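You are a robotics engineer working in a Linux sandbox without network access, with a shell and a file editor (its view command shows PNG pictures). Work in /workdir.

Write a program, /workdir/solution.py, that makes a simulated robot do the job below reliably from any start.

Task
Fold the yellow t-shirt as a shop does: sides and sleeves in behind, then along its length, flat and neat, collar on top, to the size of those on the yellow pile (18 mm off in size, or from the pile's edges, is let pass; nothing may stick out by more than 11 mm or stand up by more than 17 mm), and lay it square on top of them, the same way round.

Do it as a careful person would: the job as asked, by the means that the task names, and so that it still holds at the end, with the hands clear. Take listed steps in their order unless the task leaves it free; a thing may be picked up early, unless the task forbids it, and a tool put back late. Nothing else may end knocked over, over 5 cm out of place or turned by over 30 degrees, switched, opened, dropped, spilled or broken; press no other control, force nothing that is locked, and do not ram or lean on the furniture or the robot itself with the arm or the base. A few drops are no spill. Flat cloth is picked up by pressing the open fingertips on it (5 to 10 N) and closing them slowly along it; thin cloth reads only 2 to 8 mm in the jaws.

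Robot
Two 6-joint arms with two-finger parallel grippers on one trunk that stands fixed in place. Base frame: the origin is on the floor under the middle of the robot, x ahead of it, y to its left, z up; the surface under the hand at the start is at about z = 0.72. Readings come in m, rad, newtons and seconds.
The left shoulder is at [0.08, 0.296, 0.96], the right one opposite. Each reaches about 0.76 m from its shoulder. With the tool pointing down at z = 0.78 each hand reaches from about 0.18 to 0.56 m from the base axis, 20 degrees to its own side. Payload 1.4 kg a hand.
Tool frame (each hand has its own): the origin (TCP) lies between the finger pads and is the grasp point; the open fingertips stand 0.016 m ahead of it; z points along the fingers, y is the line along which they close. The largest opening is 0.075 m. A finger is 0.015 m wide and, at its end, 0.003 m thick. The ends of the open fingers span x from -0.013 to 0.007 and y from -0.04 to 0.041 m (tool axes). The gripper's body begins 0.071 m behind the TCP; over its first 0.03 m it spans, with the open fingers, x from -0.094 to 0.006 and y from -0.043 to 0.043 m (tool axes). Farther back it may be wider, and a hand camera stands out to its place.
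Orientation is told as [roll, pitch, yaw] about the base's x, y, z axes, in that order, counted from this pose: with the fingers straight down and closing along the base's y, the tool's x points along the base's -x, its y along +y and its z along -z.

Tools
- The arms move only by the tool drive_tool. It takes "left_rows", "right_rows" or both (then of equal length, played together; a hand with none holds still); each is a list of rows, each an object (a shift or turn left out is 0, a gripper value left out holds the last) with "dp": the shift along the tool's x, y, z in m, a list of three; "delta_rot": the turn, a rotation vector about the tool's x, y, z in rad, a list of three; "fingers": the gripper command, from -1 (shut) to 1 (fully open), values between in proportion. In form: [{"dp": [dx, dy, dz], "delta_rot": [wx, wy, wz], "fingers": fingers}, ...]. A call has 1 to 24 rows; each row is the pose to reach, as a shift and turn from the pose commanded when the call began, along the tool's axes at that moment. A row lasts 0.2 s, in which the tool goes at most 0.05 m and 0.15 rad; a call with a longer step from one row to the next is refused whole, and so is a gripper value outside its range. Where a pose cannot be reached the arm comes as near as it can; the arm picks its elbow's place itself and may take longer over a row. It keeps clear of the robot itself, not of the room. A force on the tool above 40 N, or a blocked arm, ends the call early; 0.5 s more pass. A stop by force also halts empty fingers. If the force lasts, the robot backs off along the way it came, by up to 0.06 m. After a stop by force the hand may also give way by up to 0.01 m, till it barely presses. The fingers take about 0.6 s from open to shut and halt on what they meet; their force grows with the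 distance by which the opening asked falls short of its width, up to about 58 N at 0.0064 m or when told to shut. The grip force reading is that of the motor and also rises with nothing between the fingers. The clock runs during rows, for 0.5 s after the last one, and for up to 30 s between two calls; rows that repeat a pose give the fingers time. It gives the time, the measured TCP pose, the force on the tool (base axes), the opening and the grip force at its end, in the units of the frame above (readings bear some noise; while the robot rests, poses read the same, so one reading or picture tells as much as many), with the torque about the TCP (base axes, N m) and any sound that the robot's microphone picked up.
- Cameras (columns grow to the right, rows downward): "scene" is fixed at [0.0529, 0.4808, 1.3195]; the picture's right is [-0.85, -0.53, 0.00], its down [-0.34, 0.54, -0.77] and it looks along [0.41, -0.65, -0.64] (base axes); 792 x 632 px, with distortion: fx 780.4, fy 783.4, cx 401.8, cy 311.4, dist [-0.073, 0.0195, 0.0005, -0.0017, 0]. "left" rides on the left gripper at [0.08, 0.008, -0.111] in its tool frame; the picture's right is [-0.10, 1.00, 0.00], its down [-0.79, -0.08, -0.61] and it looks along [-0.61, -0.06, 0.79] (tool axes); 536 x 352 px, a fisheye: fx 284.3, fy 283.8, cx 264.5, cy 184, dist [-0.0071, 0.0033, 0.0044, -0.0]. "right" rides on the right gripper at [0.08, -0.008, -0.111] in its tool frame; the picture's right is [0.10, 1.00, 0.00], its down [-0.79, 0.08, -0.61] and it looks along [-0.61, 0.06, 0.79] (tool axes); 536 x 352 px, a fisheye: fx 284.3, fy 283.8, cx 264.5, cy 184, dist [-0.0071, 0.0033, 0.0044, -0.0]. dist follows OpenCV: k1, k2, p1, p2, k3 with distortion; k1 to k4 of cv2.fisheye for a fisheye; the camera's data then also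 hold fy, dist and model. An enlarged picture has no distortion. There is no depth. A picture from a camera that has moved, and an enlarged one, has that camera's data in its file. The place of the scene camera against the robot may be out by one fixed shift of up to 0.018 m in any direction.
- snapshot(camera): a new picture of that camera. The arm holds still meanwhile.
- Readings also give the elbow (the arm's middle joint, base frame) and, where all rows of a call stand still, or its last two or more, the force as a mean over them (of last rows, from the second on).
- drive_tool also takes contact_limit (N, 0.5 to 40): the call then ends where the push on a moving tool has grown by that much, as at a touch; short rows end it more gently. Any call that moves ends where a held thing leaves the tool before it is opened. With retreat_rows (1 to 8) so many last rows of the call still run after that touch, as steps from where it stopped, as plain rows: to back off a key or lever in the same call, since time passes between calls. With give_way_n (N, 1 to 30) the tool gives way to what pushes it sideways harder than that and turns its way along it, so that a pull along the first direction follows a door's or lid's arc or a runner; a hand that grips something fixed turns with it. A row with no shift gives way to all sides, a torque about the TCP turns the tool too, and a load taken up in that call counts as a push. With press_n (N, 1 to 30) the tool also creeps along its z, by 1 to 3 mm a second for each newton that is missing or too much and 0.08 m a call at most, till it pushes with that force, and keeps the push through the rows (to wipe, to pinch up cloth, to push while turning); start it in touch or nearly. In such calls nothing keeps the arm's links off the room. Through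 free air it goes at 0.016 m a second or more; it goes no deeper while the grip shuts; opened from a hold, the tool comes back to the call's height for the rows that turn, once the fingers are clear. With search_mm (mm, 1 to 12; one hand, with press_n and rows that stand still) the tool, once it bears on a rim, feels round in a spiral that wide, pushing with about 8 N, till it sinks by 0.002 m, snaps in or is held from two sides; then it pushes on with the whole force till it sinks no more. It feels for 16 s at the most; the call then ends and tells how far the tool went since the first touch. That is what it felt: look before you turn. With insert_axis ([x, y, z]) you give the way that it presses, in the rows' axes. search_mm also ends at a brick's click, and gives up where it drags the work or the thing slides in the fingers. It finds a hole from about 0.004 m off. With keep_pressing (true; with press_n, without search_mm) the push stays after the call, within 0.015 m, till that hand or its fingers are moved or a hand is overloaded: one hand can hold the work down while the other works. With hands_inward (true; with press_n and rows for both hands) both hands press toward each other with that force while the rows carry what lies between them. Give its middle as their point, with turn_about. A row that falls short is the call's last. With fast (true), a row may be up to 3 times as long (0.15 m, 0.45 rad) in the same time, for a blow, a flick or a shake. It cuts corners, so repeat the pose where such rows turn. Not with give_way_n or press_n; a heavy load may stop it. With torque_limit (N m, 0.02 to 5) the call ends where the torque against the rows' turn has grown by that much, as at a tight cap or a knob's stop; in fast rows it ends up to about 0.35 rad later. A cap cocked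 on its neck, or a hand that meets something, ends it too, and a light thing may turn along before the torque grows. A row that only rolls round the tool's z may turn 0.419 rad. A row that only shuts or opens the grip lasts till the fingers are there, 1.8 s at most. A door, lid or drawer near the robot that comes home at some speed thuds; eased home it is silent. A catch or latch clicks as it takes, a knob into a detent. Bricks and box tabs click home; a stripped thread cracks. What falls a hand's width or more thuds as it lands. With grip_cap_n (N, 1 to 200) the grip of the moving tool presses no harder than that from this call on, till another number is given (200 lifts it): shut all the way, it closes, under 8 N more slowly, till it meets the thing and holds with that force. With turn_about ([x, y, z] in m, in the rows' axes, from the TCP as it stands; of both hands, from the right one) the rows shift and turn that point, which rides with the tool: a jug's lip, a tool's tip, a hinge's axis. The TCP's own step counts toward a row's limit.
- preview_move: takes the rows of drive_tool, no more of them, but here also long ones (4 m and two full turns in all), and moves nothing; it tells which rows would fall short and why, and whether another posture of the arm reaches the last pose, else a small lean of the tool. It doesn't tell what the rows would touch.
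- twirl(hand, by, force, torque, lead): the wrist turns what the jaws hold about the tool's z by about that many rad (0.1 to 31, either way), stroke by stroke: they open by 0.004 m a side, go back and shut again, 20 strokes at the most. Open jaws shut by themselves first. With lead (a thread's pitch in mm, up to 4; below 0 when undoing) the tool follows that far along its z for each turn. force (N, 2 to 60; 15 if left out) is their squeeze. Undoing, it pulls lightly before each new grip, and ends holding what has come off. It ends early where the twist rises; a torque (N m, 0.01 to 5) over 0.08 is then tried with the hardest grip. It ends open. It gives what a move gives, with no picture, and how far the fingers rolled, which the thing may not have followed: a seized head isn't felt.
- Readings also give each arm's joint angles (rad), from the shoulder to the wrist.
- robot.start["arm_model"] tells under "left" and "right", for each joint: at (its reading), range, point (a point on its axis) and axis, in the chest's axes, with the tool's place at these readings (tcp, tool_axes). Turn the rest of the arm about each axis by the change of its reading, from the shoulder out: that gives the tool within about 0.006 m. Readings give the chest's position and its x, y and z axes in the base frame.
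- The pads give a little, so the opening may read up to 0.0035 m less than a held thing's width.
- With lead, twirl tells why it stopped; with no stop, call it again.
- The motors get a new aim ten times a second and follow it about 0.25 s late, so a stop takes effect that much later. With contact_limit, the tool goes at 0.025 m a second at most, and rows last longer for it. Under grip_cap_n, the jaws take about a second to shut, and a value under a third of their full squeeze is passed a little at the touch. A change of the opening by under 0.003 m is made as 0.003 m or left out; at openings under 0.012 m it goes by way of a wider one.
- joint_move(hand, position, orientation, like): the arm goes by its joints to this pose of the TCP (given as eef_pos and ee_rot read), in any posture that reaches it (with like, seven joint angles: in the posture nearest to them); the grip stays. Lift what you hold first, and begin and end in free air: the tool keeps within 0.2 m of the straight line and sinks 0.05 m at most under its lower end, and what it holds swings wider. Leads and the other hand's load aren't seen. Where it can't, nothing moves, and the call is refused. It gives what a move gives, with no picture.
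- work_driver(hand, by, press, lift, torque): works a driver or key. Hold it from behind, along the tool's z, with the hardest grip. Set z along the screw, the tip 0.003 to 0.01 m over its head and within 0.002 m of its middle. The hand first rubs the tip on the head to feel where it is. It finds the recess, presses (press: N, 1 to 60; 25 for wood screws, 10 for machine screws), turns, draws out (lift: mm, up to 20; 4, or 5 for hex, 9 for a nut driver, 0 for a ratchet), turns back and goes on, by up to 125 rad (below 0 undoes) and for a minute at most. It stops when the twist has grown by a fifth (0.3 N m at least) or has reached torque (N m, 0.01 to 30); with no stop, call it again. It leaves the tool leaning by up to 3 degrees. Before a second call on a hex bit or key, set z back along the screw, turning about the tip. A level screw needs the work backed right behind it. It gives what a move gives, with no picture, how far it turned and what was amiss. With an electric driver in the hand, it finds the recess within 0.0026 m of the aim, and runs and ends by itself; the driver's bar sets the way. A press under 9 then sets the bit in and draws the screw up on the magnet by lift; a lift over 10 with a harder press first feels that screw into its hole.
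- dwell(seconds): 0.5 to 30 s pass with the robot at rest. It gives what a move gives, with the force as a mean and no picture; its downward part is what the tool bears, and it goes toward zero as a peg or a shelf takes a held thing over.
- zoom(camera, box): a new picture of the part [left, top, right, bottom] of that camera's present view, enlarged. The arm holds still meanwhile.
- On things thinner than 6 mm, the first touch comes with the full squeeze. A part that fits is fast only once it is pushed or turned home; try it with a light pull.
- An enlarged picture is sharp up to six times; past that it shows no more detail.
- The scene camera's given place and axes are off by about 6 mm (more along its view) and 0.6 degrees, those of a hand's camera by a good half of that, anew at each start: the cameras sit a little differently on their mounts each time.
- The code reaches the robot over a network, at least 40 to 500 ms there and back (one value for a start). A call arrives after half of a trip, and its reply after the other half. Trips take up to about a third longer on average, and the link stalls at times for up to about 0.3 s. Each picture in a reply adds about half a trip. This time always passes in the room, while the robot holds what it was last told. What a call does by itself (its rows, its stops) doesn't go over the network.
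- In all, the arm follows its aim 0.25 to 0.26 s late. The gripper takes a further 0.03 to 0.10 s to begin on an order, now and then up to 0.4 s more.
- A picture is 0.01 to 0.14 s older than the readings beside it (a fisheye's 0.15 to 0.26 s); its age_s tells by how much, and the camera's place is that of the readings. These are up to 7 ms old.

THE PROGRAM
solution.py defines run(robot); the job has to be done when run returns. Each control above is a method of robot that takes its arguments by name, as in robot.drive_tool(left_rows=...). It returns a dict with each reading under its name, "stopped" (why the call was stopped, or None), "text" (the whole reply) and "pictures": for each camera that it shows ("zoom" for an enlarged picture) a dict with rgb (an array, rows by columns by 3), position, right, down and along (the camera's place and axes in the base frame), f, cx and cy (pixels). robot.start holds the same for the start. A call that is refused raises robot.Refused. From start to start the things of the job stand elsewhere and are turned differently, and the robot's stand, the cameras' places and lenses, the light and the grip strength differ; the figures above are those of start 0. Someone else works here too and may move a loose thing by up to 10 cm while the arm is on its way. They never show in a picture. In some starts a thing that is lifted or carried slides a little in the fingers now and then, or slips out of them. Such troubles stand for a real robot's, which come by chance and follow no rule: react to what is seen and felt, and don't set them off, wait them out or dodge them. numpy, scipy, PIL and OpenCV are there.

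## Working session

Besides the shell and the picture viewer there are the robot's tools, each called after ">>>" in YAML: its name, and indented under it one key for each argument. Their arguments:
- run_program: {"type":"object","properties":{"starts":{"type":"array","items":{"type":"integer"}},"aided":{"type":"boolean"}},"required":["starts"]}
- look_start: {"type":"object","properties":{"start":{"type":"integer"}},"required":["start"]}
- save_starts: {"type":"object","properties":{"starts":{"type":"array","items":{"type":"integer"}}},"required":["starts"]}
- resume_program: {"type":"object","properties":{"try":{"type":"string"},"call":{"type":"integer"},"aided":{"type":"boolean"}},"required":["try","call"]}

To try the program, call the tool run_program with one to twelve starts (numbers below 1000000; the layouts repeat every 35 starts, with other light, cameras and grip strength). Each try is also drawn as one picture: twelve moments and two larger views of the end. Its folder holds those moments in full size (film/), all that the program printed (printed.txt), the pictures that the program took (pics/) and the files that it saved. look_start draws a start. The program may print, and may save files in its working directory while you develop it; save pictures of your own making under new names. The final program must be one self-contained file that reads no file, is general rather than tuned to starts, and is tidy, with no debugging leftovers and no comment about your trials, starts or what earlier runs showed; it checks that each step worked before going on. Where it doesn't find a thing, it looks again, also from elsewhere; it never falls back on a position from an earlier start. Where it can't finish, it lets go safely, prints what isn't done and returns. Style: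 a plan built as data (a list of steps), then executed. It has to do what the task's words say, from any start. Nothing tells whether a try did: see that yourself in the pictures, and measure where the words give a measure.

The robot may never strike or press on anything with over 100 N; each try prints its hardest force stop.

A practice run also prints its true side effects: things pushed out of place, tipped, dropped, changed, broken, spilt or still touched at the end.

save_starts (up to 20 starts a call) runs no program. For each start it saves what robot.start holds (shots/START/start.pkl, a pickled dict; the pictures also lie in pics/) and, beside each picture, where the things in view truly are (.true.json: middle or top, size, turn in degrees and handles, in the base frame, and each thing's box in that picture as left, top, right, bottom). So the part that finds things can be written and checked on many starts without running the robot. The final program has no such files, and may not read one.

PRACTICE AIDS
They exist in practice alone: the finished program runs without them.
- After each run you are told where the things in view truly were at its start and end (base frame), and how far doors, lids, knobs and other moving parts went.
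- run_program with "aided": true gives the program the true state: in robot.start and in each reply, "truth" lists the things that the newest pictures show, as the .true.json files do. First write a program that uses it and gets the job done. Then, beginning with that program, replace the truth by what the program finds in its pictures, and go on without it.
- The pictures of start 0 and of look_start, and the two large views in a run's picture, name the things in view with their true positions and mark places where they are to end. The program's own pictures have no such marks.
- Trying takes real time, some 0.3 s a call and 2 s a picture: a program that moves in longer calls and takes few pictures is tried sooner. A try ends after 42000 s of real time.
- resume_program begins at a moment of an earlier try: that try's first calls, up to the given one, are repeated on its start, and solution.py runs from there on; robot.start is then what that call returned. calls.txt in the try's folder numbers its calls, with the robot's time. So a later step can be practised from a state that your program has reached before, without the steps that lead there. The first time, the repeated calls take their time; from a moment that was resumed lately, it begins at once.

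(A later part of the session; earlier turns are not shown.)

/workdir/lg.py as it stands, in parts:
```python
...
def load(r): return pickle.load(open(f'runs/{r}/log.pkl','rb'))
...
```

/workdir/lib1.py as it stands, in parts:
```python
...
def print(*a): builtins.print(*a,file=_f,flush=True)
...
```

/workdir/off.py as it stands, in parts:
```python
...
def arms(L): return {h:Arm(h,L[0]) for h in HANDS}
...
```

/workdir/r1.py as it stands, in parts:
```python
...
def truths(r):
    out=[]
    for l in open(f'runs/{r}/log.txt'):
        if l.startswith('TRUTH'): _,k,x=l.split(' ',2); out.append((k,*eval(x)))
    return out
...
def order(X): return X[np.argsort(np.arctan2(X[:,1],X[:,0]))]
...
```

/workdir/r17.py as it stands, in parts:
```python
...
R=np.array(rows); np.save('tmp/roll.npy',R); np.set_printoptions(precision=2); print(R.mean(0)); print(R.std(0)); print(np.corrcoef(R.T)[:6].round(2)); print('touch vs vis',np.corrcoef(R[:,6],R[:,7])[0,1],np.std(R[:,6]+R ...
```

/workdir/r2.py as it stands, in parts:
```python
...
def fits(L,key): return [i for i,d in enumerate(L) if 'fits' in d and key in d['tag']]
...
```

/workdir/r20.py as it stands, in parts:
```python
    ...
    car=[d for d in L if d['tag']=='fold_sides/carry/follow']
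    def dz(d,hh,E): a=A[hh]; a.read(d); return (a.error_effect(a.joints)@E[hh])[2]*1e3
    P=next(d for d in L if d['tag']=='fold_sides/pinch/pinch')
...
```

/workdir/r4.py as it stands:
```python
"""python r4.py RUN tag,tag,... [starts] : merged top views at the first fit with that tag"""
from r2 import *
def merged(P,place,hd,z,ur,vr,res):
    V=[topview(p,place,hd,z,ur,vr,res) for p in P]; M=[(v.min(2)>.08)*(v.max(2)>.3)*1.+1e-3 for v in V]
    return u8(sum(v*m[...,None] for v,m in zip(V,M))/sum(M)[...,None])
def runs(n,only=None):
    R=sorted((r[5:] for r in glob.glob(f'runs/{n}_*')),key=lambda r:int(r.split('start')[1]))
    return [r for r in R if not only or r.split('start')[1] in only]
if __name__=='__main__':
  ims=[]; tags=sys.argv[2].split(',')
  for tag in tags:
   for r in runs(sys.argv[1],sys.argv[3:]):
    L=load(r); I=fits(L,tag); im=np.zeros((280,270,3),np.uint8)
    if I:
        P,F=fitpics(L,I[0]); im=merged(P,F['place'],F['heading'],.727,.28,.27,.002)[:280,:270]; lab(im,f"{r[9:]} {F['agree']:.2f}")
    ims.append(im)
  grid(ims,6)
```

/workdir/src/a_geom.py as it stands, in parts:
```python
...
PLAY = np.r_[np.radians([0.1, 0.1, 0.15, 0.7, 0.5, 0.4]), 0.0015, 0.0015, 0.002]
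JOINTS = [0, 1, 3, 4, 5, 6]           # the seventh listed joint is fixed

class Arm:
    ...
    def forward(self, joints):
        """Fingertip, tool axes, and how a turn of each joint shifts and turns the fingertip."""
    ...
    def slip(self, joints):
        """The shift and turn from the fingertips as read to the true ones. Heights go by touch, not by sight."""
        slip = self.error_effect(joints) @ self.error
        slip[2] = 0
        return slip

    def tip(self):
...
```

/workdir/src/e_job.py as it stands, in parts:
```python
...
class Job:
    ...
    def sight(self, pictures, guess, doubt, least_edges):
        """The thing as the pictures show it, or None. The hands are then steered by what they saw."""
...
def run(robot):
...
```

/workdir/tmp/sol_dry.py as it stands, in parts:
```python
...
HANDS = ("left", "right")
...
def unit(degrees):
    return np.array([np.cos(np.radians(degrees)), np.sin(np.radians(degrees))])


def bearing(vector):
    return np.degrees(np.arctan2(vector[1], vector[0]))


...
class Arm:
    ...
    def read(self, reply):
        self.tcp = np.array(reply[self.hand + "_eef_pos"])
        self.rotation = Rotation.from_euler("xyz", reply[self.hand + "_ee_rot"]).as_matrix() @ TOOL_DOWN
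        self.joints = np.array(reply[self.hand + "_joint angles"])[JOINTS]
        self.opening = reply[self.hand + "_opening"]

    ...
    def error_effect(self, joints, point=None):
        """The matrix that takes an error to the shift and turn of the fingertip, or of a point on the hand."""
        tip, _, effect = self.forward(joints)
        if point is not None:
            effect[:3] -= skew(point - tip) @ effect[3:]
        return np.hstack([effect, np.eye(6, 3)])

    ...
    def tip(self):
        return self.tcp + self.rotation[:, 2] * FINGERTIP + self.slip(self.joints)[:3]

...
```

```bash
cd /workdir; sed -e 's|(a.error_effect(a.joints)@E\[hh\])\[2\]|np.cross((a.error_effect(a.joints)@E[hh])[3:],a.rotation[:,2]*.2)[2]|' r17.py > r17b.py; python r17b.py 028 030 | tail -36; sed -e 's|(a.error_effect(a.joints)@E\[hh\])\[2\]|np.cross((a.error_effect(a.joints)@E[hh])[3:],a.rotation[:,2]*.2)[2]|' r20.py > r20b.py; python r20b.py 028 030
```

```text
028    3    6.7    3.7   23.5   13.7   16.7   25.2   10.6   -5.7    6.7  -11.8  -17.2  -16.1    0.2
028    4    0.4   -2.6   11.5    0.9    8.4    6.4    2.2    0.8   -0.9    4.8   -0.6   -1.4   -0.6
028    5    4.9  -10.2    9.7  -24.8    0.4   17.1   -3.3    7.8   -4.6   16.8   14.0   12.4    0.2
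028    7   -6.9   -0.0   -6.0   -5.0    1.1    2.7   -0.6    2.4    1.3    7.0   -2.2    1.0    0.4
028    8    8.7   -8.4  -12.0    4.0    6.7   10.7   -0.4    4.9   -2.1    4.6    1.1    1.2   -0.0
028    9   -9.7    0.2    5.4  -24.3  -20.2  -12.0   -0.0   -3.0    2.8    5.4   -2.8   -1.2   -0.9
028   13   -7.5   -4.4  -14.8  -20.1  -14.8    5.3   -3.8    4.7    3.2    3.4    3.3    2.6    0.6
028   16    5.4   -8.1  -28.0  -19.1   -3.0   11.3   -6.9    7.2   -4.8   16.5    9.9   13.9    2.9
028   26    5.6   -6.8   29.2  -19.1   -1.4   14.1    3.5   -9.0   -3.0   10.9    3.2    5.6   -1.8
028   29  -14.8   -8.3  -11.6  -16.9  -13.3  -18.3   -4.2    7.4    4.9    3.1   -0.4   -2.7    0.7
028   30   -3.5    1.5  -10.5   -9.0  -10.0    0.0   -1.1    4.1    0.3    4.2    1.6   -0.3   -0.8
028   34   -8.9    4.9    3.5    0.9   -5.5   -7.7    3.6   -3.8   -1.2   -6.6  -12.4  -10.7   -1.4
030  422    3.7   -5.9  -24.4   -0.7    2.5   21.0    0.6    6.5   -0.6    7.9    3.3    2.8    0.7
030  461  -10.5   12.0    5.2    5.8   -7.0   -5.2    5.9    1.6   -3.9   -0.3   -9.6   -4.9   -1.2
030  500  -20.7   -7.3  -19.3  -31.1  -16.9  -15.9   -2.9    2.8   -2.3    5.9    4.3    1.2    0.7
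030  537  -19.5   -8.5  -13.0  -35.0  -21.0  -14.0   -2.7    2.2   -4.8    5.4    4.7    2.8    0.5
030  574  -19.4   -3.8    2.1  -24.3  -18.9  -16.4   -0.6   -2.6   -1.6    7.5    0.8    2.3   -0.4
030  610   -5.3    2.0   -0.2   -4.7    3.5    0.6    4.7   -0.5   -1.6   -0.9   -4.5   -4.6   -1.4
030  648   24.4  -19.9   19.0   31.6   51.5   54.2   14.2   -5.1   -3.3  -10.6  -14.0  -15.5    4.6
030  686  -11.8   -3.6    7.5   -6.0   10.3  -10.8    1.4   -2.0    2.1   -5.1  -15.4   -9.6   -0.9
030  724    4.8   -8.0    5.2  -10.8    1.3   25.2    0.9    4.4   -1.3   13.7   10.5   11.0   -1.8
030  760   16.6   -9.7   11.0   12.3   13.9   13.1    6.7   -1.7   -2.3    3.1    1.6   -2.4   -2.5
030  801  -10.8    4.1  -27.3  -11.7   -8.1   -4.4    0.8   -1.0    4.5    4.8   -2.3   -2.3   -1.7
030  837  -10.0   -9.1    4.3   -8.4    6.1    3.7    5.4   -2.8    1.1   -2.0   -5.2   -4.4    0.4
         should   fold    hem   neck  skewF  skewS touch  vis@p  read@h  vis@h  visS@h vis0@h pileh
[-3.24 -4.01 -1.25 -8.41 -0.74  4.42  1.42  0.81 -0.47  3.65 -1.18 -0.81 -0.15]
[11.27  6.54 15.22 15.26 15.2  16.58  4.74  4.48  3.13  7.19  7.88  7.38  1.51]
[[ 1.   -0.43  0.39  0.68  0.79  0.91  0.49 -0.11 -0.22 -0.05  0.   -0.04  0.23]
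 [-0.43  1.   -0.05  0.01 -0.4  -0.45  0.03 -0.14  0.33 -0.2  -0.36 -0.24 -0.54]
 [ 0.39 -0.05  1.    0.4   0.49  0.37  0.68 -0.68 -0.03 -0.36 -0.4  -0.38 -0.2 ]
 [ 0.68  0.01  0.4   1.    0.85  0.64  0.81 -0.32  0.09 -0.64 -0.62 -0.65  0.14]
 [ 0.79 -0.4   0.49  0.85  1.    0.82  0.75 -0.32 -0.07 -0.47 -0.44 -0.47  0.37]
 [ 0.91 -0.45  0.37  0.64  0.82  1.    0.55 -0.11 -0.17 -0.1  -0.03 -0.07  0.4 ]]
touch vs vis -0.7144135227229057 3.492897943177755
028    3   100   106   100   101   108   103   209   209   205    53   -31    32   -46     6     5    -0    -2
028    4   100   106    92   109   112    98   204   208   198    46   -30    42   -64     2     2    -2    -2
028    5   100   106    92    94   100    93   196   197   202    45   -14    52   -61    -5    -4    -6    -4
028    7   100   106    92    94   107    99   197   203   200    53   -24    54   -63    -2    -1     1     0
028    8   104   108   103   104   111   103   210   218   205    56   -40    42   -48     3     3     1     1
028    9   104   108    99   110   122   103   209   218   208    79   -35    42   -50     0     0     5     5
028   13   100   106    97    94   108    98   200   205   205    55   -27    57   -40    -2    -2     6     5
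028   16   104   108   102    85   108   110   201   209   210    55   -52    53   -50    -6    -4     3     4
028   26   100   106   102    83    89   114   200   199   199    34   -38    64   -52    -8    -7    -5    -6
028   29   104   108   107   113   119   100   208   219   208    69   -49    27   -37     4     3     7     6
028   30   104   108    98   111   109   104   213   220   202    56   -37    26   -38     3     3     0     1
028   34   104   108   107   121   119    98   217   215   207    73   -32    15   -40    10     9     7     6
030  422   100   108   102    91    97   107   201   205   202    45   -39    68   -53     1     1    -0    -0
030  461   100   108   101   113   119    99   215   216   205    73   -31    30   -47    12    10    -2    -0
030  500   100   108    90   104   118    98   197   214   211    68   -38    40   -59    -2    -1     6     6
030  537   100   108    91   103   115    99   197   213   210    66   -41    35   -56    -3    -3     6     5
030  574   100   108    99    93   108   104   198   208   209    56   -35    60   -59    -3    -2     2     1
030  610   100   108    91   111   112    98   206   209   202    61   -22    30   -56     4     4    -2    -2
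030  648   100   108    91   108   107    89   203   202   195    51   -10    27   -64     9     8    -7    -8
030  686   100   108   103   114   115   100   213   209   204    59   -43    36   -51     8     7     7     7
030  724   100   108   101    84    94   103   201   205   199    38   -26    62   -54   -10    -8    -6    -6
030  760   100   108    92    75   100   103   200   204   205    44   -30    46   -58    -1    -0    -5    -5
030  801   100   108   100    98   105   103   203   213   207    56   -35    38   -48     4     3     0     1
030  837   100   108    93   110   119    88   206   214   202    66   -21    34   -58     1     1    -0    -1
          pinS  pinH   shL   shR  hemL  hemR    Ws    Wm    Wh  ownL  ownR  tipR  tipL   zL1   zL2   zR1   zR2
[101. 108.  98. 101. 109. 101. 204. 210. 204.  57. -32.  42. -52.   1.   1.   0.   0.]
[ 1.7  0.9  5.3 11.6  8.4  5.6  6.1  6.3  4.  11.1  9.7 13.6  7.9  5.6  4.6  4.4  4.3]
3 [  1.7    6.54  -6.13 -71.62] 11.6 7.0
2 [  1.67   2.03  -2.36 -70.69] 5.3 4.4
11 [ -2.13  -6.55   5.78 259.01] 13.6 7.8
5 [ -0.48  -0.61   0.72 152.25] 5.6 5.6
4 [  1.84   0.44   0.78 -89.24] 8.4 6.0
10 [ -1.57   0.96  -2.38 137.  ] 9.7 7.2
```

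```bash
cd /workdir; cat > r22.py <<'EOF'
import numpy as np,subprocess
for s in ('r17.py','r17b.py'):
    subprocess.run(['python',s,'028','030'],capture_output=True); R=np.load('tmp/roll.npy')
    should,fold,hem,neck,skF,skS,touch,vp,rh,vh,vSh,v0h,ph=R.T
    print(s)
    for yn,y in (('neck',neck),('should',should),('skewF',skF)):
      for name,X in (('touch',[touch]),('vh',[vh]),('vh+rh',[vh+rh]),('touch,dv',[touch,vSh-vp]),('touch,dv,rh',[touch,vSh-vp,rh]),('touch,vh,rh',[touch,vh,rh]),('sum',[-touch+vSh-vp+rh]),('sum2',[(-touch+vSh-vp+vh)/2+rh])):
        X=np.c_[np.array(X).T,np.ones(len(y))]; b=np.linalg.lstsq(X,y,rcond=None)[0]; print('  ',yn,name.ljust(12),b.round(2),y.std().round(1),(y-X@b).std().round(1))
EOF
python r22.py
```

```text
r17.py
   neck touch        [  2.62 -12.12] 15.3 8.9
   neck vh           [-1.21 -0.76] 15.3 7.0
   neck vh+rh        [-1.21 -1.34] 15.3 7.4
   neck touch,dv     [  1.73  -0.72 -12.94] 15.3 7.4
   neck touch,dv,rh  [  1.65  -0.81  -0.52 -13.33] 15.3 7.3
   neck touch,vh,rh  [ 0.68 -0.98 -0.31 -3.29] 15.3 6.7
   neck sum          [ -1.09 -13.62] 15.3 7.7
   neck sum2         [-1.18 -7.77] 15.3 7.2
   should touch        [ 1.18 -4.91] 11.3 9.8
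   should vh           [-0.46 -0.31] 11.3 10.0
   should vh+rh        [-0.54 -0.09] 11.3 9.6
   should touch,dv     [ 1.59  0.34 -4.52] 11.3 9.5
   should touch,dv,rh  [ 1.47  0.21 -0.75 -5.07] 11.3 9.3
   should touch,vh,rh  [ 0.68 -0.28 -1.05 -2.95] 11.3 9.2
   should sum          [-0.35 -4.9 ] 11.3 10.5
   should sum2         [-0.45 -3.  ] 11.3 10.0
   skewF touch        [ 2.4  -4.14] 15.2 10.1
   skewF vh           [-1.04  5.87] 15.2 9.7
   skewF vh+rh        [-1.1   5.71] 15.2 9.1
   skewF touch,dv     [ 2.1  -0.24 -4.42] 15.2 9.9
   skewF touch,dv,rh  [ 1.95 -0.4  -0.95 -5.12] 15.2 9.5
   skewF touch,vh,rh  [ 0.93 -0.76 -0.97  2.33] 15.2 8.8
   skewF sum          [-0.92 -5.13] 15.2 10.3
   skewF sum2         [-1.04 -0.18] 15.2 9.6
r17b.py
   neck touch        [  2.62 -12.12] 15.3 8.9
   neck vh           [-1.36 -3.46] 15.3 11.7
   neck vh+rh        [-1.52 -3.59] 15.3 11.5
   neck touch,dv     [  2.24  -0.74 -13.07] 15.3 7.8
   neck touch,dv,rh  [  2.2   -0.88  -0.57 -13.56] 15.3 7.7
   neck touch,vh,rh  [  2.38  -0.22  -0.04 -11.01] 15.3 8.8
   neck sum          [ -1.47 -14.11] 15.3 8.7
   neck sum2         [-1.58 -8.97] 15.3 9.8
   should touch        [ 1.18 -4.91] 11.3 9.8
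   should vh           [-0.08 -2.96] 11.3 11.3
   should vh+rh        [-0.27 -2.38] 11.3 11.1
   should touch,dv     [ 1.47  0.59 -4.15] 11.3 9.2
   should touch,dv,rh  [ 1.43  0.45 -0.57 -4.63] 11.3 9.1
   should touch,vh,rh  [  2.32   1.03  -0.1  -10.32] 11.3 8.3
   should sum          [-0.39 -4.76] 11.3 10.8
   should sum2         [-0.37 -3.37] 11.3 10.9
   skewF touch        [ 2.4  -4.14] 15.2 10.1
   skewF vh           [-1.    2.92] 15.2 13.4
   skewF vh+rh        [-1.27  3.3 ] 15.2 12.7
   skewF touch,dv     [ 2.35 -0.11 -4.29] 15.2 10.0
   skewF touch,dv,rh  [ 2.28 -0.33 -0.88 -5.04] 15.2 9.7
   skewF touch,vh,rh  [ 2.63  0.19 -0.47 -5.38] 15.2 9.8
   skewF sum          [-1.2 -5.4] 15.2 11.2
   skewF sum2         [-1.31 -1.21] 15.2 11.7
```

```bash
cd /workdir; cat > r23.py <<'EOF'
from r4 import *
rows=[]
for n in sys.argv[1:]:
  for r in runs(n):
    L=load(r); A=arms(L); v=eval(open(f'runs/{r}/log.txt').readline()[4:]); SP=v.get('SIDE_PINCHES',[(0,.100),(0,.108)])
    t=next(x[1] for x in truths(r) if x[0]=='fold_sides')
    nk=np.array(t['neck'][:2]); c=np.array(t['centre'][:2]); h=bearing(nk-c); o=nk-unit(h)*.2435; C=order(loc(t['corners'],o,h))*1e3; own=loc(t['own_corners'],o,h)*1e3
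    E=dict(L[fits(L,'fold_sides')[-1]]['fits'][-1]['errors']); E0={hh:np.mean([e for g,e in L[fits(L,'survey')[0]]['fits'][-1]['errors'] if g==hh],0) for hh in HANDS}
    car=[d for d in L if d['tag']=='fold_sides/carry/follow']; P=next(d for d in L if d['tag']=='fold_sides/pinch/pinch')
    def zs(d,hh):
        a=A[hh]; a.read(d); M=a.error_effect(a.joints)
        return np.array([(M@E[hh])[2],(M@E0[hh])[2],np.cross((M@E[hh])[3:],a.rotation[:,2]*.2)[2],a.tip()[2]-d[hh+'_aim'][2]])*1e3
    rows.append(dict(pin=(SP[0][1]*1e3,SP[1][1]*1e3),y=(-C[1,1],C[3,1],own[2,1],own[1,1]),z=np.array([[zs(d,hh) for d in (P,car[1],car[2],car[3])] for hh in HANDS])))
pin=np.array([r['pin'] for r in rows]); Y=np.array([r['y'] for r in rows]); Z=np.array([r['z'] for r in rows])
print(Z.mean(0).round(1)); print(Z.std(0).round(1))
for j,nm in enumerate(('shR','hemL','tipR','ownR')):
    h=j%2; z=Z[:,h]
    for name,X in (('full2',[z[:,2,0]]),('full2-p',[z[:,2,0]-z[:,0,0]]),('full2,p',[z[:,2,0],z[:,0,0]]),('surv2',[z[:,2,1]]),('lever2',[z[:,2,2]]),('lever2-p',[z[:,2,2]-z[:,0,2]]),('full2,read',[z[:,2,0],z[:,2,3]]),('full2-p,read,touch',[z[:,2,0]-z[:,0,0],z[:,2,3],z[:,0,3]])):
        X=np.c_[np.array(X).T,pin[:,h],np.ones(len(Y))]; b=np.linalg.lstsq(X,Y[:,j],rcond=None)[0]; print(nm,name.ljust(20),b.round(2),Y[:,j].std().round(1),(Y[:,j]-X@b).std().round(1))
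EOF
python r23.py 028 030
```

```text
[[[ 1.4  6.6 -0.5 -4.3]
  [ 1.7  6.5  0.7 -1.3]
  [ 2.2  7.4  0.6  4.2]
  [ 1.   5.6  0.4  1.2]]

 [[ 5.   4.5 -0.4 -3. ]
  [ 5.5  5.5  0.1  0.2]
  [ 6.4  6.4  0.1  3.7]
  [ 4.9  4.7 -0.1  1.3]]]
[[[2.9 3.3 0.7 1.5]
  [9.  9.8 5.8 0.9]
  [8.4 9.3 4.8 1.3]
  [5.9 6.6 3.5 1.4]]

 [[3.7 3.5 0.3 1.3]
  [7.  7.3 4.4 1.2]
  [7.9 8.3 4.3 1.3]
  [5.1 5.2 2.9 0.8]]]
shR full2                [  1.    1.9 -88.2] 11.6 7.2
shR full2-p              [  1.2   1.5 -50.6] 11.6 6.9
shR full2,p              [  1.2  -0.9   1.6 -59.4] 11.6 6.9
shR surv2                [  0.9   1.8 -89. ] 11.6 7.3
shR lever2               [  1.8   1.4 -43.1] 11.6 7.2
shR lever2-p             [  1.8   1.4 -47.7] 11.6 7.2
shR full2,read           [   1.1    2.3    2.2 -130.7] 11.6 6.6
shR full2-p,read,touch   [   1.2    1.9   -1.6    2.  -118. ] 11.6 6.5
hemL full2                [   0.6    2.5 -158.9] 8.4 6.2
hemL full2-p              [   0.7    2.  -103.4] 8.4 6.2
hemL full2,p              [   0.7   -0.4    2.1 -123.1] 8.4 6.1
hemL surv2                [   0.6    2.2 -126. ] 8.4 6.4
hemL lever2               [  1.2   1.8 -82.8] 8.4 6.1
hemL lever2-p             [  1.2   1.8 -84. ] 8.4 6.1
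hemL full2,read           [   0.7    1.4    2.3 -143.7] 8.4 6.0
hemL full2-p,read,touch   [  0.8   1.    0.7   1.2 -17.9] 8.4 5.9
tipR full2                [ -1.1  -2.4 285.4] 13.6 8.7
tipR full2-p              [ -1.5  -1.9 239.5] 13.6 7.8
tipR full2,p              [ -1.5   1.8  -1.9 230.2] 13.6 7.8
tipR surv2                [ -1.   -2.3 286.1] 13.6 8.8
tipR lever2               [ -2.1  -1.8 228.4] 13.6 7.9
tipR lever2-p             [ -2.2  -1.9 235.1] 13.6 8.1
tipR full2,read           [ -1.3  -3.   -2.8 341.2] 13.6 7.9
tipR full2-p,read,touch   [ -1.4  -2.8   2.1  -2.7 333.2] 13.6 7.1
ownR full2                [ -0.6  -2.6 255.9] 9.7 8.2
ownR full2-p              [ -0.9  -1.8 163.3] 9.7 7.2
ownR full2,p              [ -0.9   1.3  -1.6 137.6] 9.7 7.0
ownR surv2                [ -0.6  -2.2 205. ] 9.7 7.8
ownR lever2               [ -1.4  -1.6 144.5] 9.7 7.2
ownR lever2-p             [ -1.4  -1.7 148.3] 9.7 7.3
ownR full2,read           [ -0.6  -0.7  -2.5 248.1] 9.7 8.1
ownR full2-p,read,touch   [ -1.   -1.6   1.   -2.4 236.4] 9.7 7.0
```

```bash
cd /workdir; python - <<'EOF'
import re
p='src/a_geom.py'; s=open(p).read()
s=s.replace('''        """The shift and turn from the fingertips as read to the true ones. Heights go by touch, not by sight."""
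        slip = self.error_effect(joints) @ self.error
        slip[2] = 0
        return slip
''','''        """The shift and turn from the fingertips as read to the true ones. An upright hand's height is as read."""
        slip, slant = self.error_effect(joints) @ self.error, 1 + self.forward(joints)[1][2, 2]
        slip[2] = (slip[2] - SEEN_TOO_HIGH) * min(slant / 0.1, 1)
        return slip
''')
s=s.replace('''JOINTS = [0, 1, 3, 4, 5, 6] ''','''SEEN_TOO_HIGH = 0.004                 # how much higher a hand seems in its own pictures than it is
JOINTS = [0, 1, 3, 4, 5, 6] ''')
open(p,'w').write(s)
EOF
python r4.py 030 sides_are_in,strip_is_ahead
```

```text
(no output)
```

View /workdir/v/m.jpg

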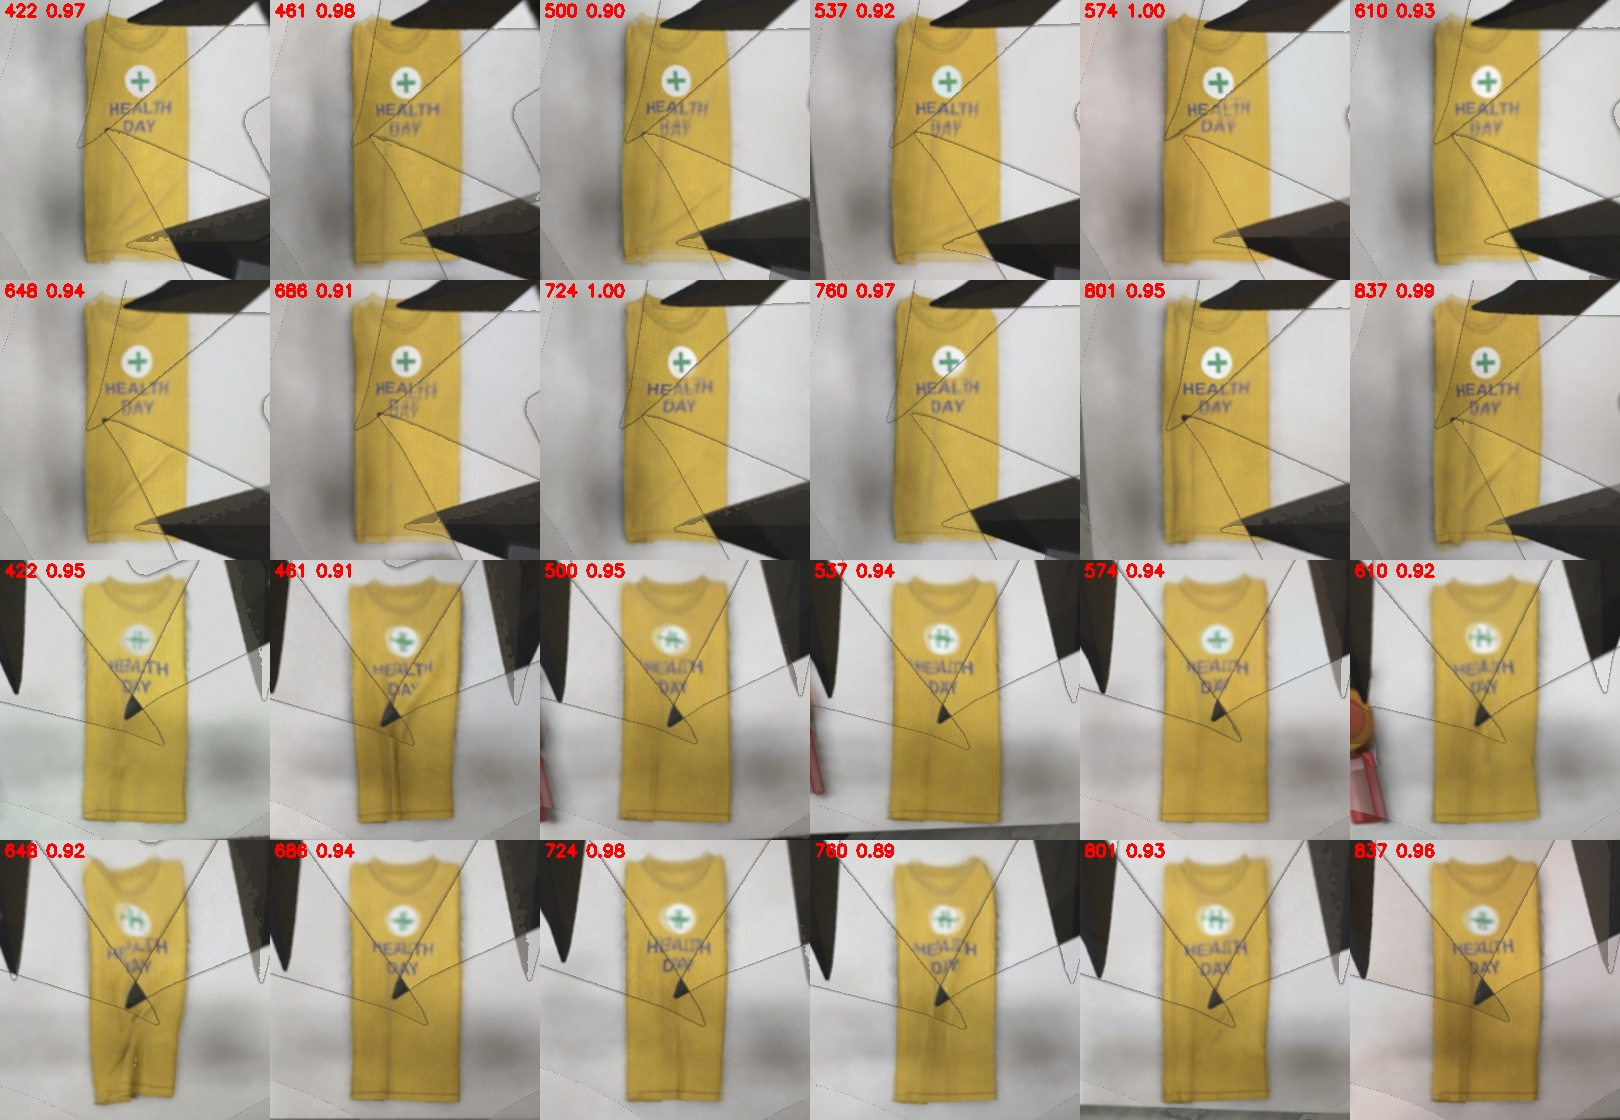

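```bash
cd /workdir; cat > r24.py <<'EOF'
"""the hands in turn_strip"""
from r4 import *
for n in sys.argv[1:]:
  for r in runs(n):
    L=load(r); A=arms(L); F0=L[fits(L,'sides_are_in')[0]]['fits'][-1]; F1=L[fits(L,'strip_is_ahead')[0]]['fits'][-1]
    E0={hh:np.mean([e for g,e in L[fits(L,'survey')[0]]['fits'][-1]['errors'] if g==hh],0) for hh in HANDS}
    P=next(d for d in L if d['tag']=='turn_strip/turn/slide/press'); Q=next(d for d in L if d['tag']=='turn_strip/turn/slide/follow')
    def tips(d,E):
        o=[]
        for h in HANDS: a=A[h]; a.read(d); a.error=E[h]; o.append(a.tip()[:2])
        return np.array(o)
    ds=[np.linalg.norm(np.diff(tips(Q,E),axis=0))-np.linalg.norm(np.diff(tips(P,E),axis=0)) for E in (dict(F0['errors']),dict(F1['errors']),E0)]
    off=[(np.array(Q[h+'_tip'])-Q[h+'_aim'][:3])*1e3 for h in HANDS]
    l0=loc(tips(P,dict(F0['errors'])),F0['place'],F0['heading'])*1e3; l1=loc(tips(Q,dict(F1['errors'])),F1['place'],F1['heading'])*1e3
    print(n,r[9:].rjust(4),'shift',((np.array([.44,.125])-F0['place'])*1e3).round(),'stretch',(np.array(ds)*1e3).round(),'off',*np.round(off),'at',l0.round().ravel(),l1.round().ravel(),'F',Q['left_force'],Q['right_force'],'hemW',round((.192+F1['warp'][0,1]-F1['warp'][5,1])*1e3))
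EOF
python r24.py 028 030
```

```text
Traceback (most recent call last):
  File "/workdir/r24.py", line 14, in <module>
    l0=loc(tips(P,dict(F0['errors'])),F0['place'],F0['heading'])*1e3; l1=loc(tips(Q,dict(F1['errors'])),F1['place'],F1['heading'])*1e3
       ~~~^^^^^^^^^^^^^^^^^^^^^^^^^^^^^^^^^^^^^^^^^^^^^^^^^^^^^^
  File "/workdir/r1.py", line 8, in loc
    def loc(P,o,h): P=np.array(P); return np.c_[(P[:,:2]-o)@unit(h),(P[:,:2]-o)@unit(h+90),P[:,2]]
                                                                                           ~^^^^^
IndexError: index 2 is out of bounds for axis 1 with size 2
```

```bash
cd /workdir; sed -i 's/o.append(a.tip()\[:2\])/o.append(a.tip())/; s/l0.round().ravel(),l1.round().ravel()/l0[:,:2].round().ravel(),l1[:,:2].round().ravel()/' r24.py; python r24.py 028 030
```

```text
028    3 shift [-16. 172.] stretch [2. 4. 4.] off [-1. -4. -4.] [ 0. -2.  6.] at [ 114.   56. -106.  -63.] [ 111.   69. -114.  -46.] F [2.4, -3.6, 8.2] [-0.5, -2.5, 8.2] hemW 198
028    4 shift [-12. 106.] stretch [-0.  1.  2.] off [-6. -2. -3.] [-1. -3. -1.] at [ 114.   61. -106.  -63.] [ 107.   83. -116.  -35.] F [-2.6, -0.5, 7.6] [-0.6, -4.0, 6.8] hemW 189
028    5 shift [-27. 106.] stretch [-1. -2. -0.] off [-4. -0. -3.] [ 2. -1. -2.] at [ 113.   50. -107.  -60.] [ 106.   52. -115.  -48.] F [-4.6, -0.9, 6.4] [-1.3, -4.0, 6.3] hemW 172
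028    7 shift [-26.  23.] stretch [-4. -5. -4.] off [-5.  5. -2.] [ 5.  3. -1.] at [ 114.   54. -104.  -63.] [ 106.   47. -112.  -55.] F [-4.1, 1.9, 5.6] [0.5, -3.9, 6.6] hemW 202
028    8 shift [ 1. 91.] stretch [-1. -1. -1.] off [-7. -2. -3.] [-3. -4. -0.] at [ 117.   60. -106.  -66.] [ 119.   73. -102.  -45.] F [-4.8, 1.1, 5.2] [1.9, 0.0, 5.6] hemW 218
028    9 shift [-10. 103.] stretch [ 1.  3. -1.] off [-8.  2.  0.] [ 1. -3. -0.] at [ 114.   59. -104.  -67.] [ 111.   72. -110.  -45.] F [3.6, -1.4, 6.8] [-0.8, -4.0, 5.6] hemW 221
028   13 shift [-26. 164.] stretch [-6. -3. -5.] off [-6. -3. -1.] [ 2. -1.  1.] at [ 115.   54. -107.  -62.] [ 108.   50. -108.  -59.] F [3.2, -3.9, 8.7] [-0.6, -2.2, 4.8] hemW 205
028   16 shift [-16.  14.] stretch [-8. -9. -8.] off [-7.  4.  1.] [ 4. -0. -1.] at [ 118.   54. -105.  -66.] [ 115.   44. -105.  -56.] F [3.0, -0.7, 7.6] [-0.1, -2.1, 7.8] hemW 216
028   26 shift [-28.  77.] stretch [-7. -8. -7.] off [-7.  1.  1.] [ 4.  2. -0.] at [ 115.   53. -105.  -61.] [ 120.   44. -102.  -44.] F [-4.9, -0.1, 6.5] [2.0, -0.5, 9.8] hemW 188
028   29 shift [11. 94.] stretch [-7. -6. -8.] off [-10.  -3.  -4.] [ 0. -3.  1.] at [ 119.   60. -106.  -68.] [ 117.   78. -100.  -37.] F [-3.5, 0.0, 6.3] [-0.6, -3.2, 6.4] hemW 224
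028   30 shift [-15. 108.] stretch [ 1.  1. -1.] off [-5. -0. -2.] [-2. -4. -2.] at [ 113.   62. -105.  -66.] [ 104.   70. -117.  -51.] F [-3.9, 0.0, 7.4] [1.7, -1.2, 8.5] hemW 209
028   34 shift [14. 54.] stretch [-3. -3. -4.] off [-9.  2. -4.] [-2. -5. -0.] at [ 118.   62. -104.  -67.] [ 127.   82. -102.  -16.] F [-9.1, 1.4, 8.3] [-1.2, -3.4, 6.4] hemW 188
030  422 shift [-22.  98.] stretch [-5. -5. -3.] off [-7. -1. -1.] [ 3. -0.  2.] at [ 117.   54. -105.  -61.] [ 111.   54. -106.  -54.] F [3.5, -3.2, 8.5] [-0.4, -4.1, 6.2] hemW 201
030  461 shift [ -2. 101.] stretch [-2. -1.  0.] off [-5. -7. -4.] [-3. -6.  0.] at [ 116.   63. -105.  -67.] [ 119.   87. -110.  -24.] F [-4.3, -0.7, 5.8] [-1.2, -3.8, 9.1] hemW 182
030  500 shift [ -8. 102.] stretch [-3. -3. -6.] off [-7.  2. -0.] [ 1. -3. -0.] at [ 118.   59. -105.  -67.] [ 108.   69. -108.  -53.] F [2.8, -2.6, 5.5] [-0.7, -3.1, 6.7] hemW 218
030  537 shift [-11. 123.] stretch [-2. -1. -3.] off [-7.  0.  2.] [ 1. -3.  1.] at [ 117.   57. -106.  -66.] [ 110.   62. -111.  -51.] F [-6.7, 0.8, 5.5] [-1.5, -4.3, 7.7] hemW 218
030  574 shift [-21.  82.] stretch [ -4.  -5. -10.] off [-8.  3.  1.] [ 1. -2.  0.] at [ 114.   56. -106.  -66.] [ 107.   55. -110.  -56.] F [-5.7, 1.6, 6.4] [-0.2, -3.6, 6.5] hemW 210
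030  610 shift [-16. 157.] stretch [1. 5. 4.] off [-3. -3. -2.] [-2. -5.  1.] at [ 115.   60. -106.  -63.] [ 106.   80. -117.  -42.] F [-8.0, 0.0, 6.0] [0.0, -3.6, 6.4] hemW 201
030  648 shift [-15. 104.] stretch [-6. -4.  1.] off [-5. -1. -3.] [ 2. -1.  6.] at [ 116.   59. -106.  -61.] [ 107.   73. -117.  -34.] F [5.2, -2.4, 6.6] [3.1, 1.2, 6.6] hemW 159
030  686 shift [ -0. 105.] stretch [3. 5. 4.] off [-6. -1. -2.] [-3. -5. -0.] at [ 117.   59. -107.  -65.] [ 119.   80. -111.  -34.] F [-3.5, 0.3, 6.1] [2.6, 0.0, 7.3] hemW 212
030  724 shift [-27.  61.] stretch [-1. -2. -0.] off [-3.  2. -1.] [ 5.  1. -1.] at [ 116.   51. -104.  -59.] [ 118.   42. -107.  -48.] F [-7.6, 2.8, 6.4] [-0.3, -2.8, 8.4] hemW 185
030  760 shift [-22. 102.] stretch [-6. -5. -6.] off [-5.  2. -1.] [ 3. -1.  1.] at [ 115.   57. -108.  -63.] [ 106.   65. -111.  -50.] F [-8.2, 1.0, 6.2] [-0.2, -3.8, 6.5] hemW 197
030  801 shift [-12.  42.] stretch [ 1.  1. -2.] off [-6.  6. -1.] [-0. -3. -2.] at [ 113.   59. -104.  -67.] [ 106.   65. -118.  -46.] F [-6.8, 3.3, 7.3] [0.1, -2.8, 7.2] hemW 203
030  837 shift [ -5. 102.] stretch [-2. -1. -3.] off [-9. -4. -2.] [-1. -4.  1.] at [ 114.   60. -103.  -66.] [ 110.   77. -105.  -46.] F [-8.8, 1.5, 6.3] [-1.4, -3.3, 6.2] hemW 205
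```

```bash
cd /workdir; cat r19.py; python r19.py 026 028 030; python r7.py 030; cat src/x_ghost.py; cat mk15.py
```

```text
"""the second pinch: jaws against pose errors"""
from r4 import *
for n in sys.argv[1:]:
  for r in runs(n):
    L=load(r); A=arms(L); I=fits(L,'fold_onto_pile'); Es=dict(L[I[1]]['fits'][-1]['errors'])
    t=next(x[1] for x in truths(r) if x[0]=='fetch_pile' and x[1]) if any(x[0]=='fetch_pile' and x[1] for x in truths(r)) else next(x[1] for x in truths(r) if x[0]=='turn_strip')
    C=np.array(t['corners'])[:,:2]; nk=np.array(t['neck'][:2]); o=C.mean(0); hem=C[np.argsort(np.linalg.norm(C-nk,axis=1))[2:]].mean(0); h=bearing(o-hem)
    g=lambda tag:next(d for d in L if d['tag']==tag)
    a,b=g('fold_onto_pile/pinch/pinch/press'),g('fold_onto_pile/pinch/pinch'); c=[d for d in L if d['tag']=='fold_onto_pile/carry/carry/follow']
    s=f"{n} {r[9:]:>4}"
    for hh in HANDS:
        arm=A[hh]; arm.error=Es[hh]; arm.read(b); sl=arm.error_effect(arm.joints)@arm.error; R=turned(sl[3:])@arm.rotation
        p0,p1=loc([a[hh+'_tip'],b[hh+'_tip']],o,h)*1e3
        s+=f" | {hh[0]} jaw {b[hh+'_opening']*1e3:.1f} {c[1][hh+'_opening']*1e3 if len(c)>1 else 0:.1f} u {p0[0]:4.0f} v {p0[1]:4.0f}>{p1[1]:4.0f} z {p0[2]-720+sl[2]*1e3:3.0f}>{p1[2]-720+sl[2]*1e3:3.0f} F {a[hh+'_force'][2]:4.1f}>{b[hh+'_force'][2]:4.1f} lean {np.degrees(R[2,1]):4.1f}"
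    print(s,'dt %.1f'%(b['clock']-a['clock']))
422 [] jaws [(6.8, 6.8)] []
    strip (-228 -107) ( 240  -91) ( 228  103) (-231   88) own (-235   31) (-233  -39) ( 136   68) ( 146  -51) 0.741
    laid  (-117  -98) ( 106 -110) (  85  118) (-120   87) own (  95   17   8) (  98  -66   5) (  58   27  11) (  41  -33  15) ( 107    0   3) 0.82 W 186 228 mid -5 3 pile [6, 14] 2
461 [] jaws [(7.1, 6.6)] []
    strip (-226  -87) ( 229 -114) ( 232  101) (-229   97) own (-232   43) (-224  -20) ( 150   29) ( 145  -46) 0.742
    laid  (-125  -86) (  99 -126) ( 104  105) (-118  110) own (  61   50   3) (  74  -40  11) (  75   -9  14) (  29   11   5) ( 116    5   3) 0.825 W 196 231 mid 11 -10 pile [6, 13] 7
500 [] jaws [(7.1, 7.5)] []
    strip (-236  -97) ( 232 -103) ( 234   98) (-222  114) own (-230   52) (-235  -40) ( 137   43) ( 139  -55) 0.739
    laid  (-129 -106) (  96 -133) ( 112   92) (-112   91) own (  72   25   6) (  57  -64   8) (  39    8   5) (  51  -45  22) ( 115  -31   2) 0.819 W 198 225 mid -7 -20 pile [5, 13] 2
537 [] jaws [(7.3, 7.0)] []
    strip (-235 -102) ( 232 -101) ( 233   98) (-224  110) own (-232   49) (-236  -45) ( 129   36) ( 140  -54) 0.74
    laid  (-130 -108) (  98 -126) ( 112   87) (-108   91) own (  71   32  20) (  85  -58   7) (  32  -13   9) (  56  -44  26) ( 113  -34   2) 0.821 W 199 213 mid -8 -19 pile [3, 12] 0
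574 [] jaws [(7.3, 6.6)] []
    strip (-232 -102) ( 240  -94) ( 232  100) (-230  105) own (-235   47) (-232  -35) ( 138   60) ( 140  -58) 0.739
    laid  (-128  -99) (  98 -121) ( 115   82) (-109   91) own (  96   38   9) (  81  -33  18) (  39  -19   5) (  46  -49  31) ( 110  -24   2) 0.819 W 191 203 mid -3 -19 pile [3, 10] -11
610 [] jaws [(6.5, 4.8)] []
    strip (-227  -95) ( 230 -111) ( 236   93) (-228  109) own (-234   49) (-227  -19) ( 146   31) ( 139  -54) 0.742
    laid  (-112  -98) ( 108 -114) ( 108  103) (-116  102) own (  73   38  10) (  86  -38   5) (  49    0  12) (  42  -18  27) ( 117   -4   1) 0.822 W 201 218 mid 2 -5 pile [3, 8] -7
648 [] jaws [(7.0, 6.7)] ['the right hand does not get where it should', 'the pile is not back in its place']
    strip (-214  -45) ( 237 -109) ( 242   78) (-216  102) own (-217   39) (-199   26) ( 145   22) ( 149  -69) 0.753
    laid  ( -67 -109) ( 155  -86) ( 101  135) (-118   69) own (  77   62   4) (  79  -24   9) (  82    2   1) (  90  -24  17) ( 135   31 -22) 0.82 W 179 221 mid -19 24 pile [17, 24] -16
686 [] jaws [(6.4, 8.0)] []
    strip (-236 -102) ( 228 -113) ( 236  103) (-225  109) own (-230   47) (-236  -45) ( 146   36) ( 148  -50) 0.742
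    laid  (-117 -109) (  94 -125) ( 105  101) (-127  102) own (  61   56  14) (  79  -41  21) (  45    0   6) (  56   34  13) ( 106   -5   2) 0.821 W 211 227 mid -3 -11 pile [6, 13] 7
724 [] jaws [(7.7, 7.5)] []
    strip (-230  -93) ( 246  -84) ( 229  102) (-233   83) own (-235   22) (-226  -35) ( 123   63) ( 145  -53) 0.744
    laid  (-108  -95) ( 129 -104) ( 103  113) (-109   79) own ( 114   48   7) (  88  -38  17) (  60    6   7) (  81  -18  25) ( 122  -10  -4) 0.813 W 174 217 mid -8 4 pile [4, 10] -10
760 [] jaws [(6.4, 4.9)] []
    strip (-227  -97) ( 244  -76) ( 231   92) (-228   97) own (-235   35) (-228  -23) ( 135   43) ( 147  -58) 0.744
    laid  (-109  -99) ( 111  -88) (  98  121) (-123   80) own (  61   52  19) (  61  -30  13) (  41   -6  22) (  63  -24  23) ( 117   12   2) 0.823 W 180 210 mid -9 16 pile [3, 9] -6
801 [] jaws [(7.6, 5.1)] []
    strip (-220 -103) ( 239  -98) ( 233  100) (-230  102) own (-232   50) (-223  -35) ( 135   39) ( 138  -47) 0.742
    laid  (-124  -95) (  94 -136) (  99  115) (-116  104) own (  96   81   8) (  68 -136 -60) (  88  -45   1) (  55  -15  12) ( 119  -11   2) 0.819 W 200 251 mid 4 -10 pile [4, 9] -4
837 [] jaws [(6.9, 6.2)] []
    strip (-235  -88) ( 228 -110) ( 236   93) (-227  112) own (-235   52) (-229  -20) ( 147   35) ( 141  -56) 0.739
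    laid  (-114 -111) ( 115 -121) ( 111  101) (-120   93) own (  74   53  14) (  73  -44  15) (  66    8  15) (  57  -26  26) ( 123   -8  -1) 0.816 W 204 222 mid -9 -9 pile [3, 10] -15
def EXTRA():
    global fit, search
    real = [True]; f0, s0, l0 = fit, search, Hands.look
    def fit(p, g, *a, **k):
        if real[0]: return f0(p, g, *a, **k)
        g.edge_count, g.agreement = 300, 1.; return g
    def search(p, shape, area, hs): return s0(p, shape, area, hs) if real[0] else Thing(shape, [(area[0]+area[1])/2, (area[2]+area[3])/2], np.mean(hs))
    Hands.look = lambda s, hands=HANDS: l0(s, hands) if real[0] else []
    def seen(job): pile_is_seen(job); real[0] = False
    PLAN[0] = PLAN[0]._replace(check=seen)
    Hands.check_hold = lambda s, *a: None
    Hands.press = lambda s, poses, force, opening, *a: s.move(poses, opening)
    Hands.pinch = lambda s, poses, opening, *a: s.move(poses, 0.004)
    globals()['mark'] = lambda *a: None
    w0 = Hands.follow
    def follow(s, paths, opening=None, **o):
        paths = {h: np.atleast_2d(p).copy() for h, p in paths.items()}; rows = {}
        if min(p[:, 2].min() for p in paths.values()) < .83:
            for h, p in paths.items():
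                arm = s.arms[h]; rows[h + '_rows'] = [{'dp': (arm.rotation.T @ (q - arm.tcp)).tolist(), 'delta_rot': rotvec(arm.rotation.T @ R).tolist()} for q, R in arm.aims(p[-24:])]
            try: t = s.robot.r.preview_move(**rows)['text'].replace('\n', ' ')
            except s.robot.Refused as e: t = 'REF ' + str(e)
            note('PREV', _where(), t)
        for p in paths.values(): p[:, 2] = np.maximum(p[:, 2], np.where(p[:, 1] < -.24, .81, .757))
        try: w0(s, paths, opening)
        except Trouble: pass
    Hands.follow = follow
from build import *
build({None:{}},'''
def EXTRA():
    def hover(job):
        job.find_pile()
        job.hands.move({"right": [*job.pile.at(-0.02, 0), PILE_TOP + 0.09, job.pile.heading, 0, 0]})
        p = job.look_again(job.pile, ["right"]); builtins.print(((p.place-job.pile.place)*1e3).round(), round(p.heading-job.pile.heading,1), p.edge_count, round(p.agreement,2))
    PLAN[1:] = [Step('hover', hover, lambda job: None)]
''')Traceback (most recent call last):
  File "/workdir/r19.py", line 5, in <module>
    L=load(r); A=arms(L); I=fits(L,'fold_onto_pile'); Es=dict(L[I[1]]['fits'][-1]['errors'])
                                                                ~^^^
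IndexError: list index out of range
```

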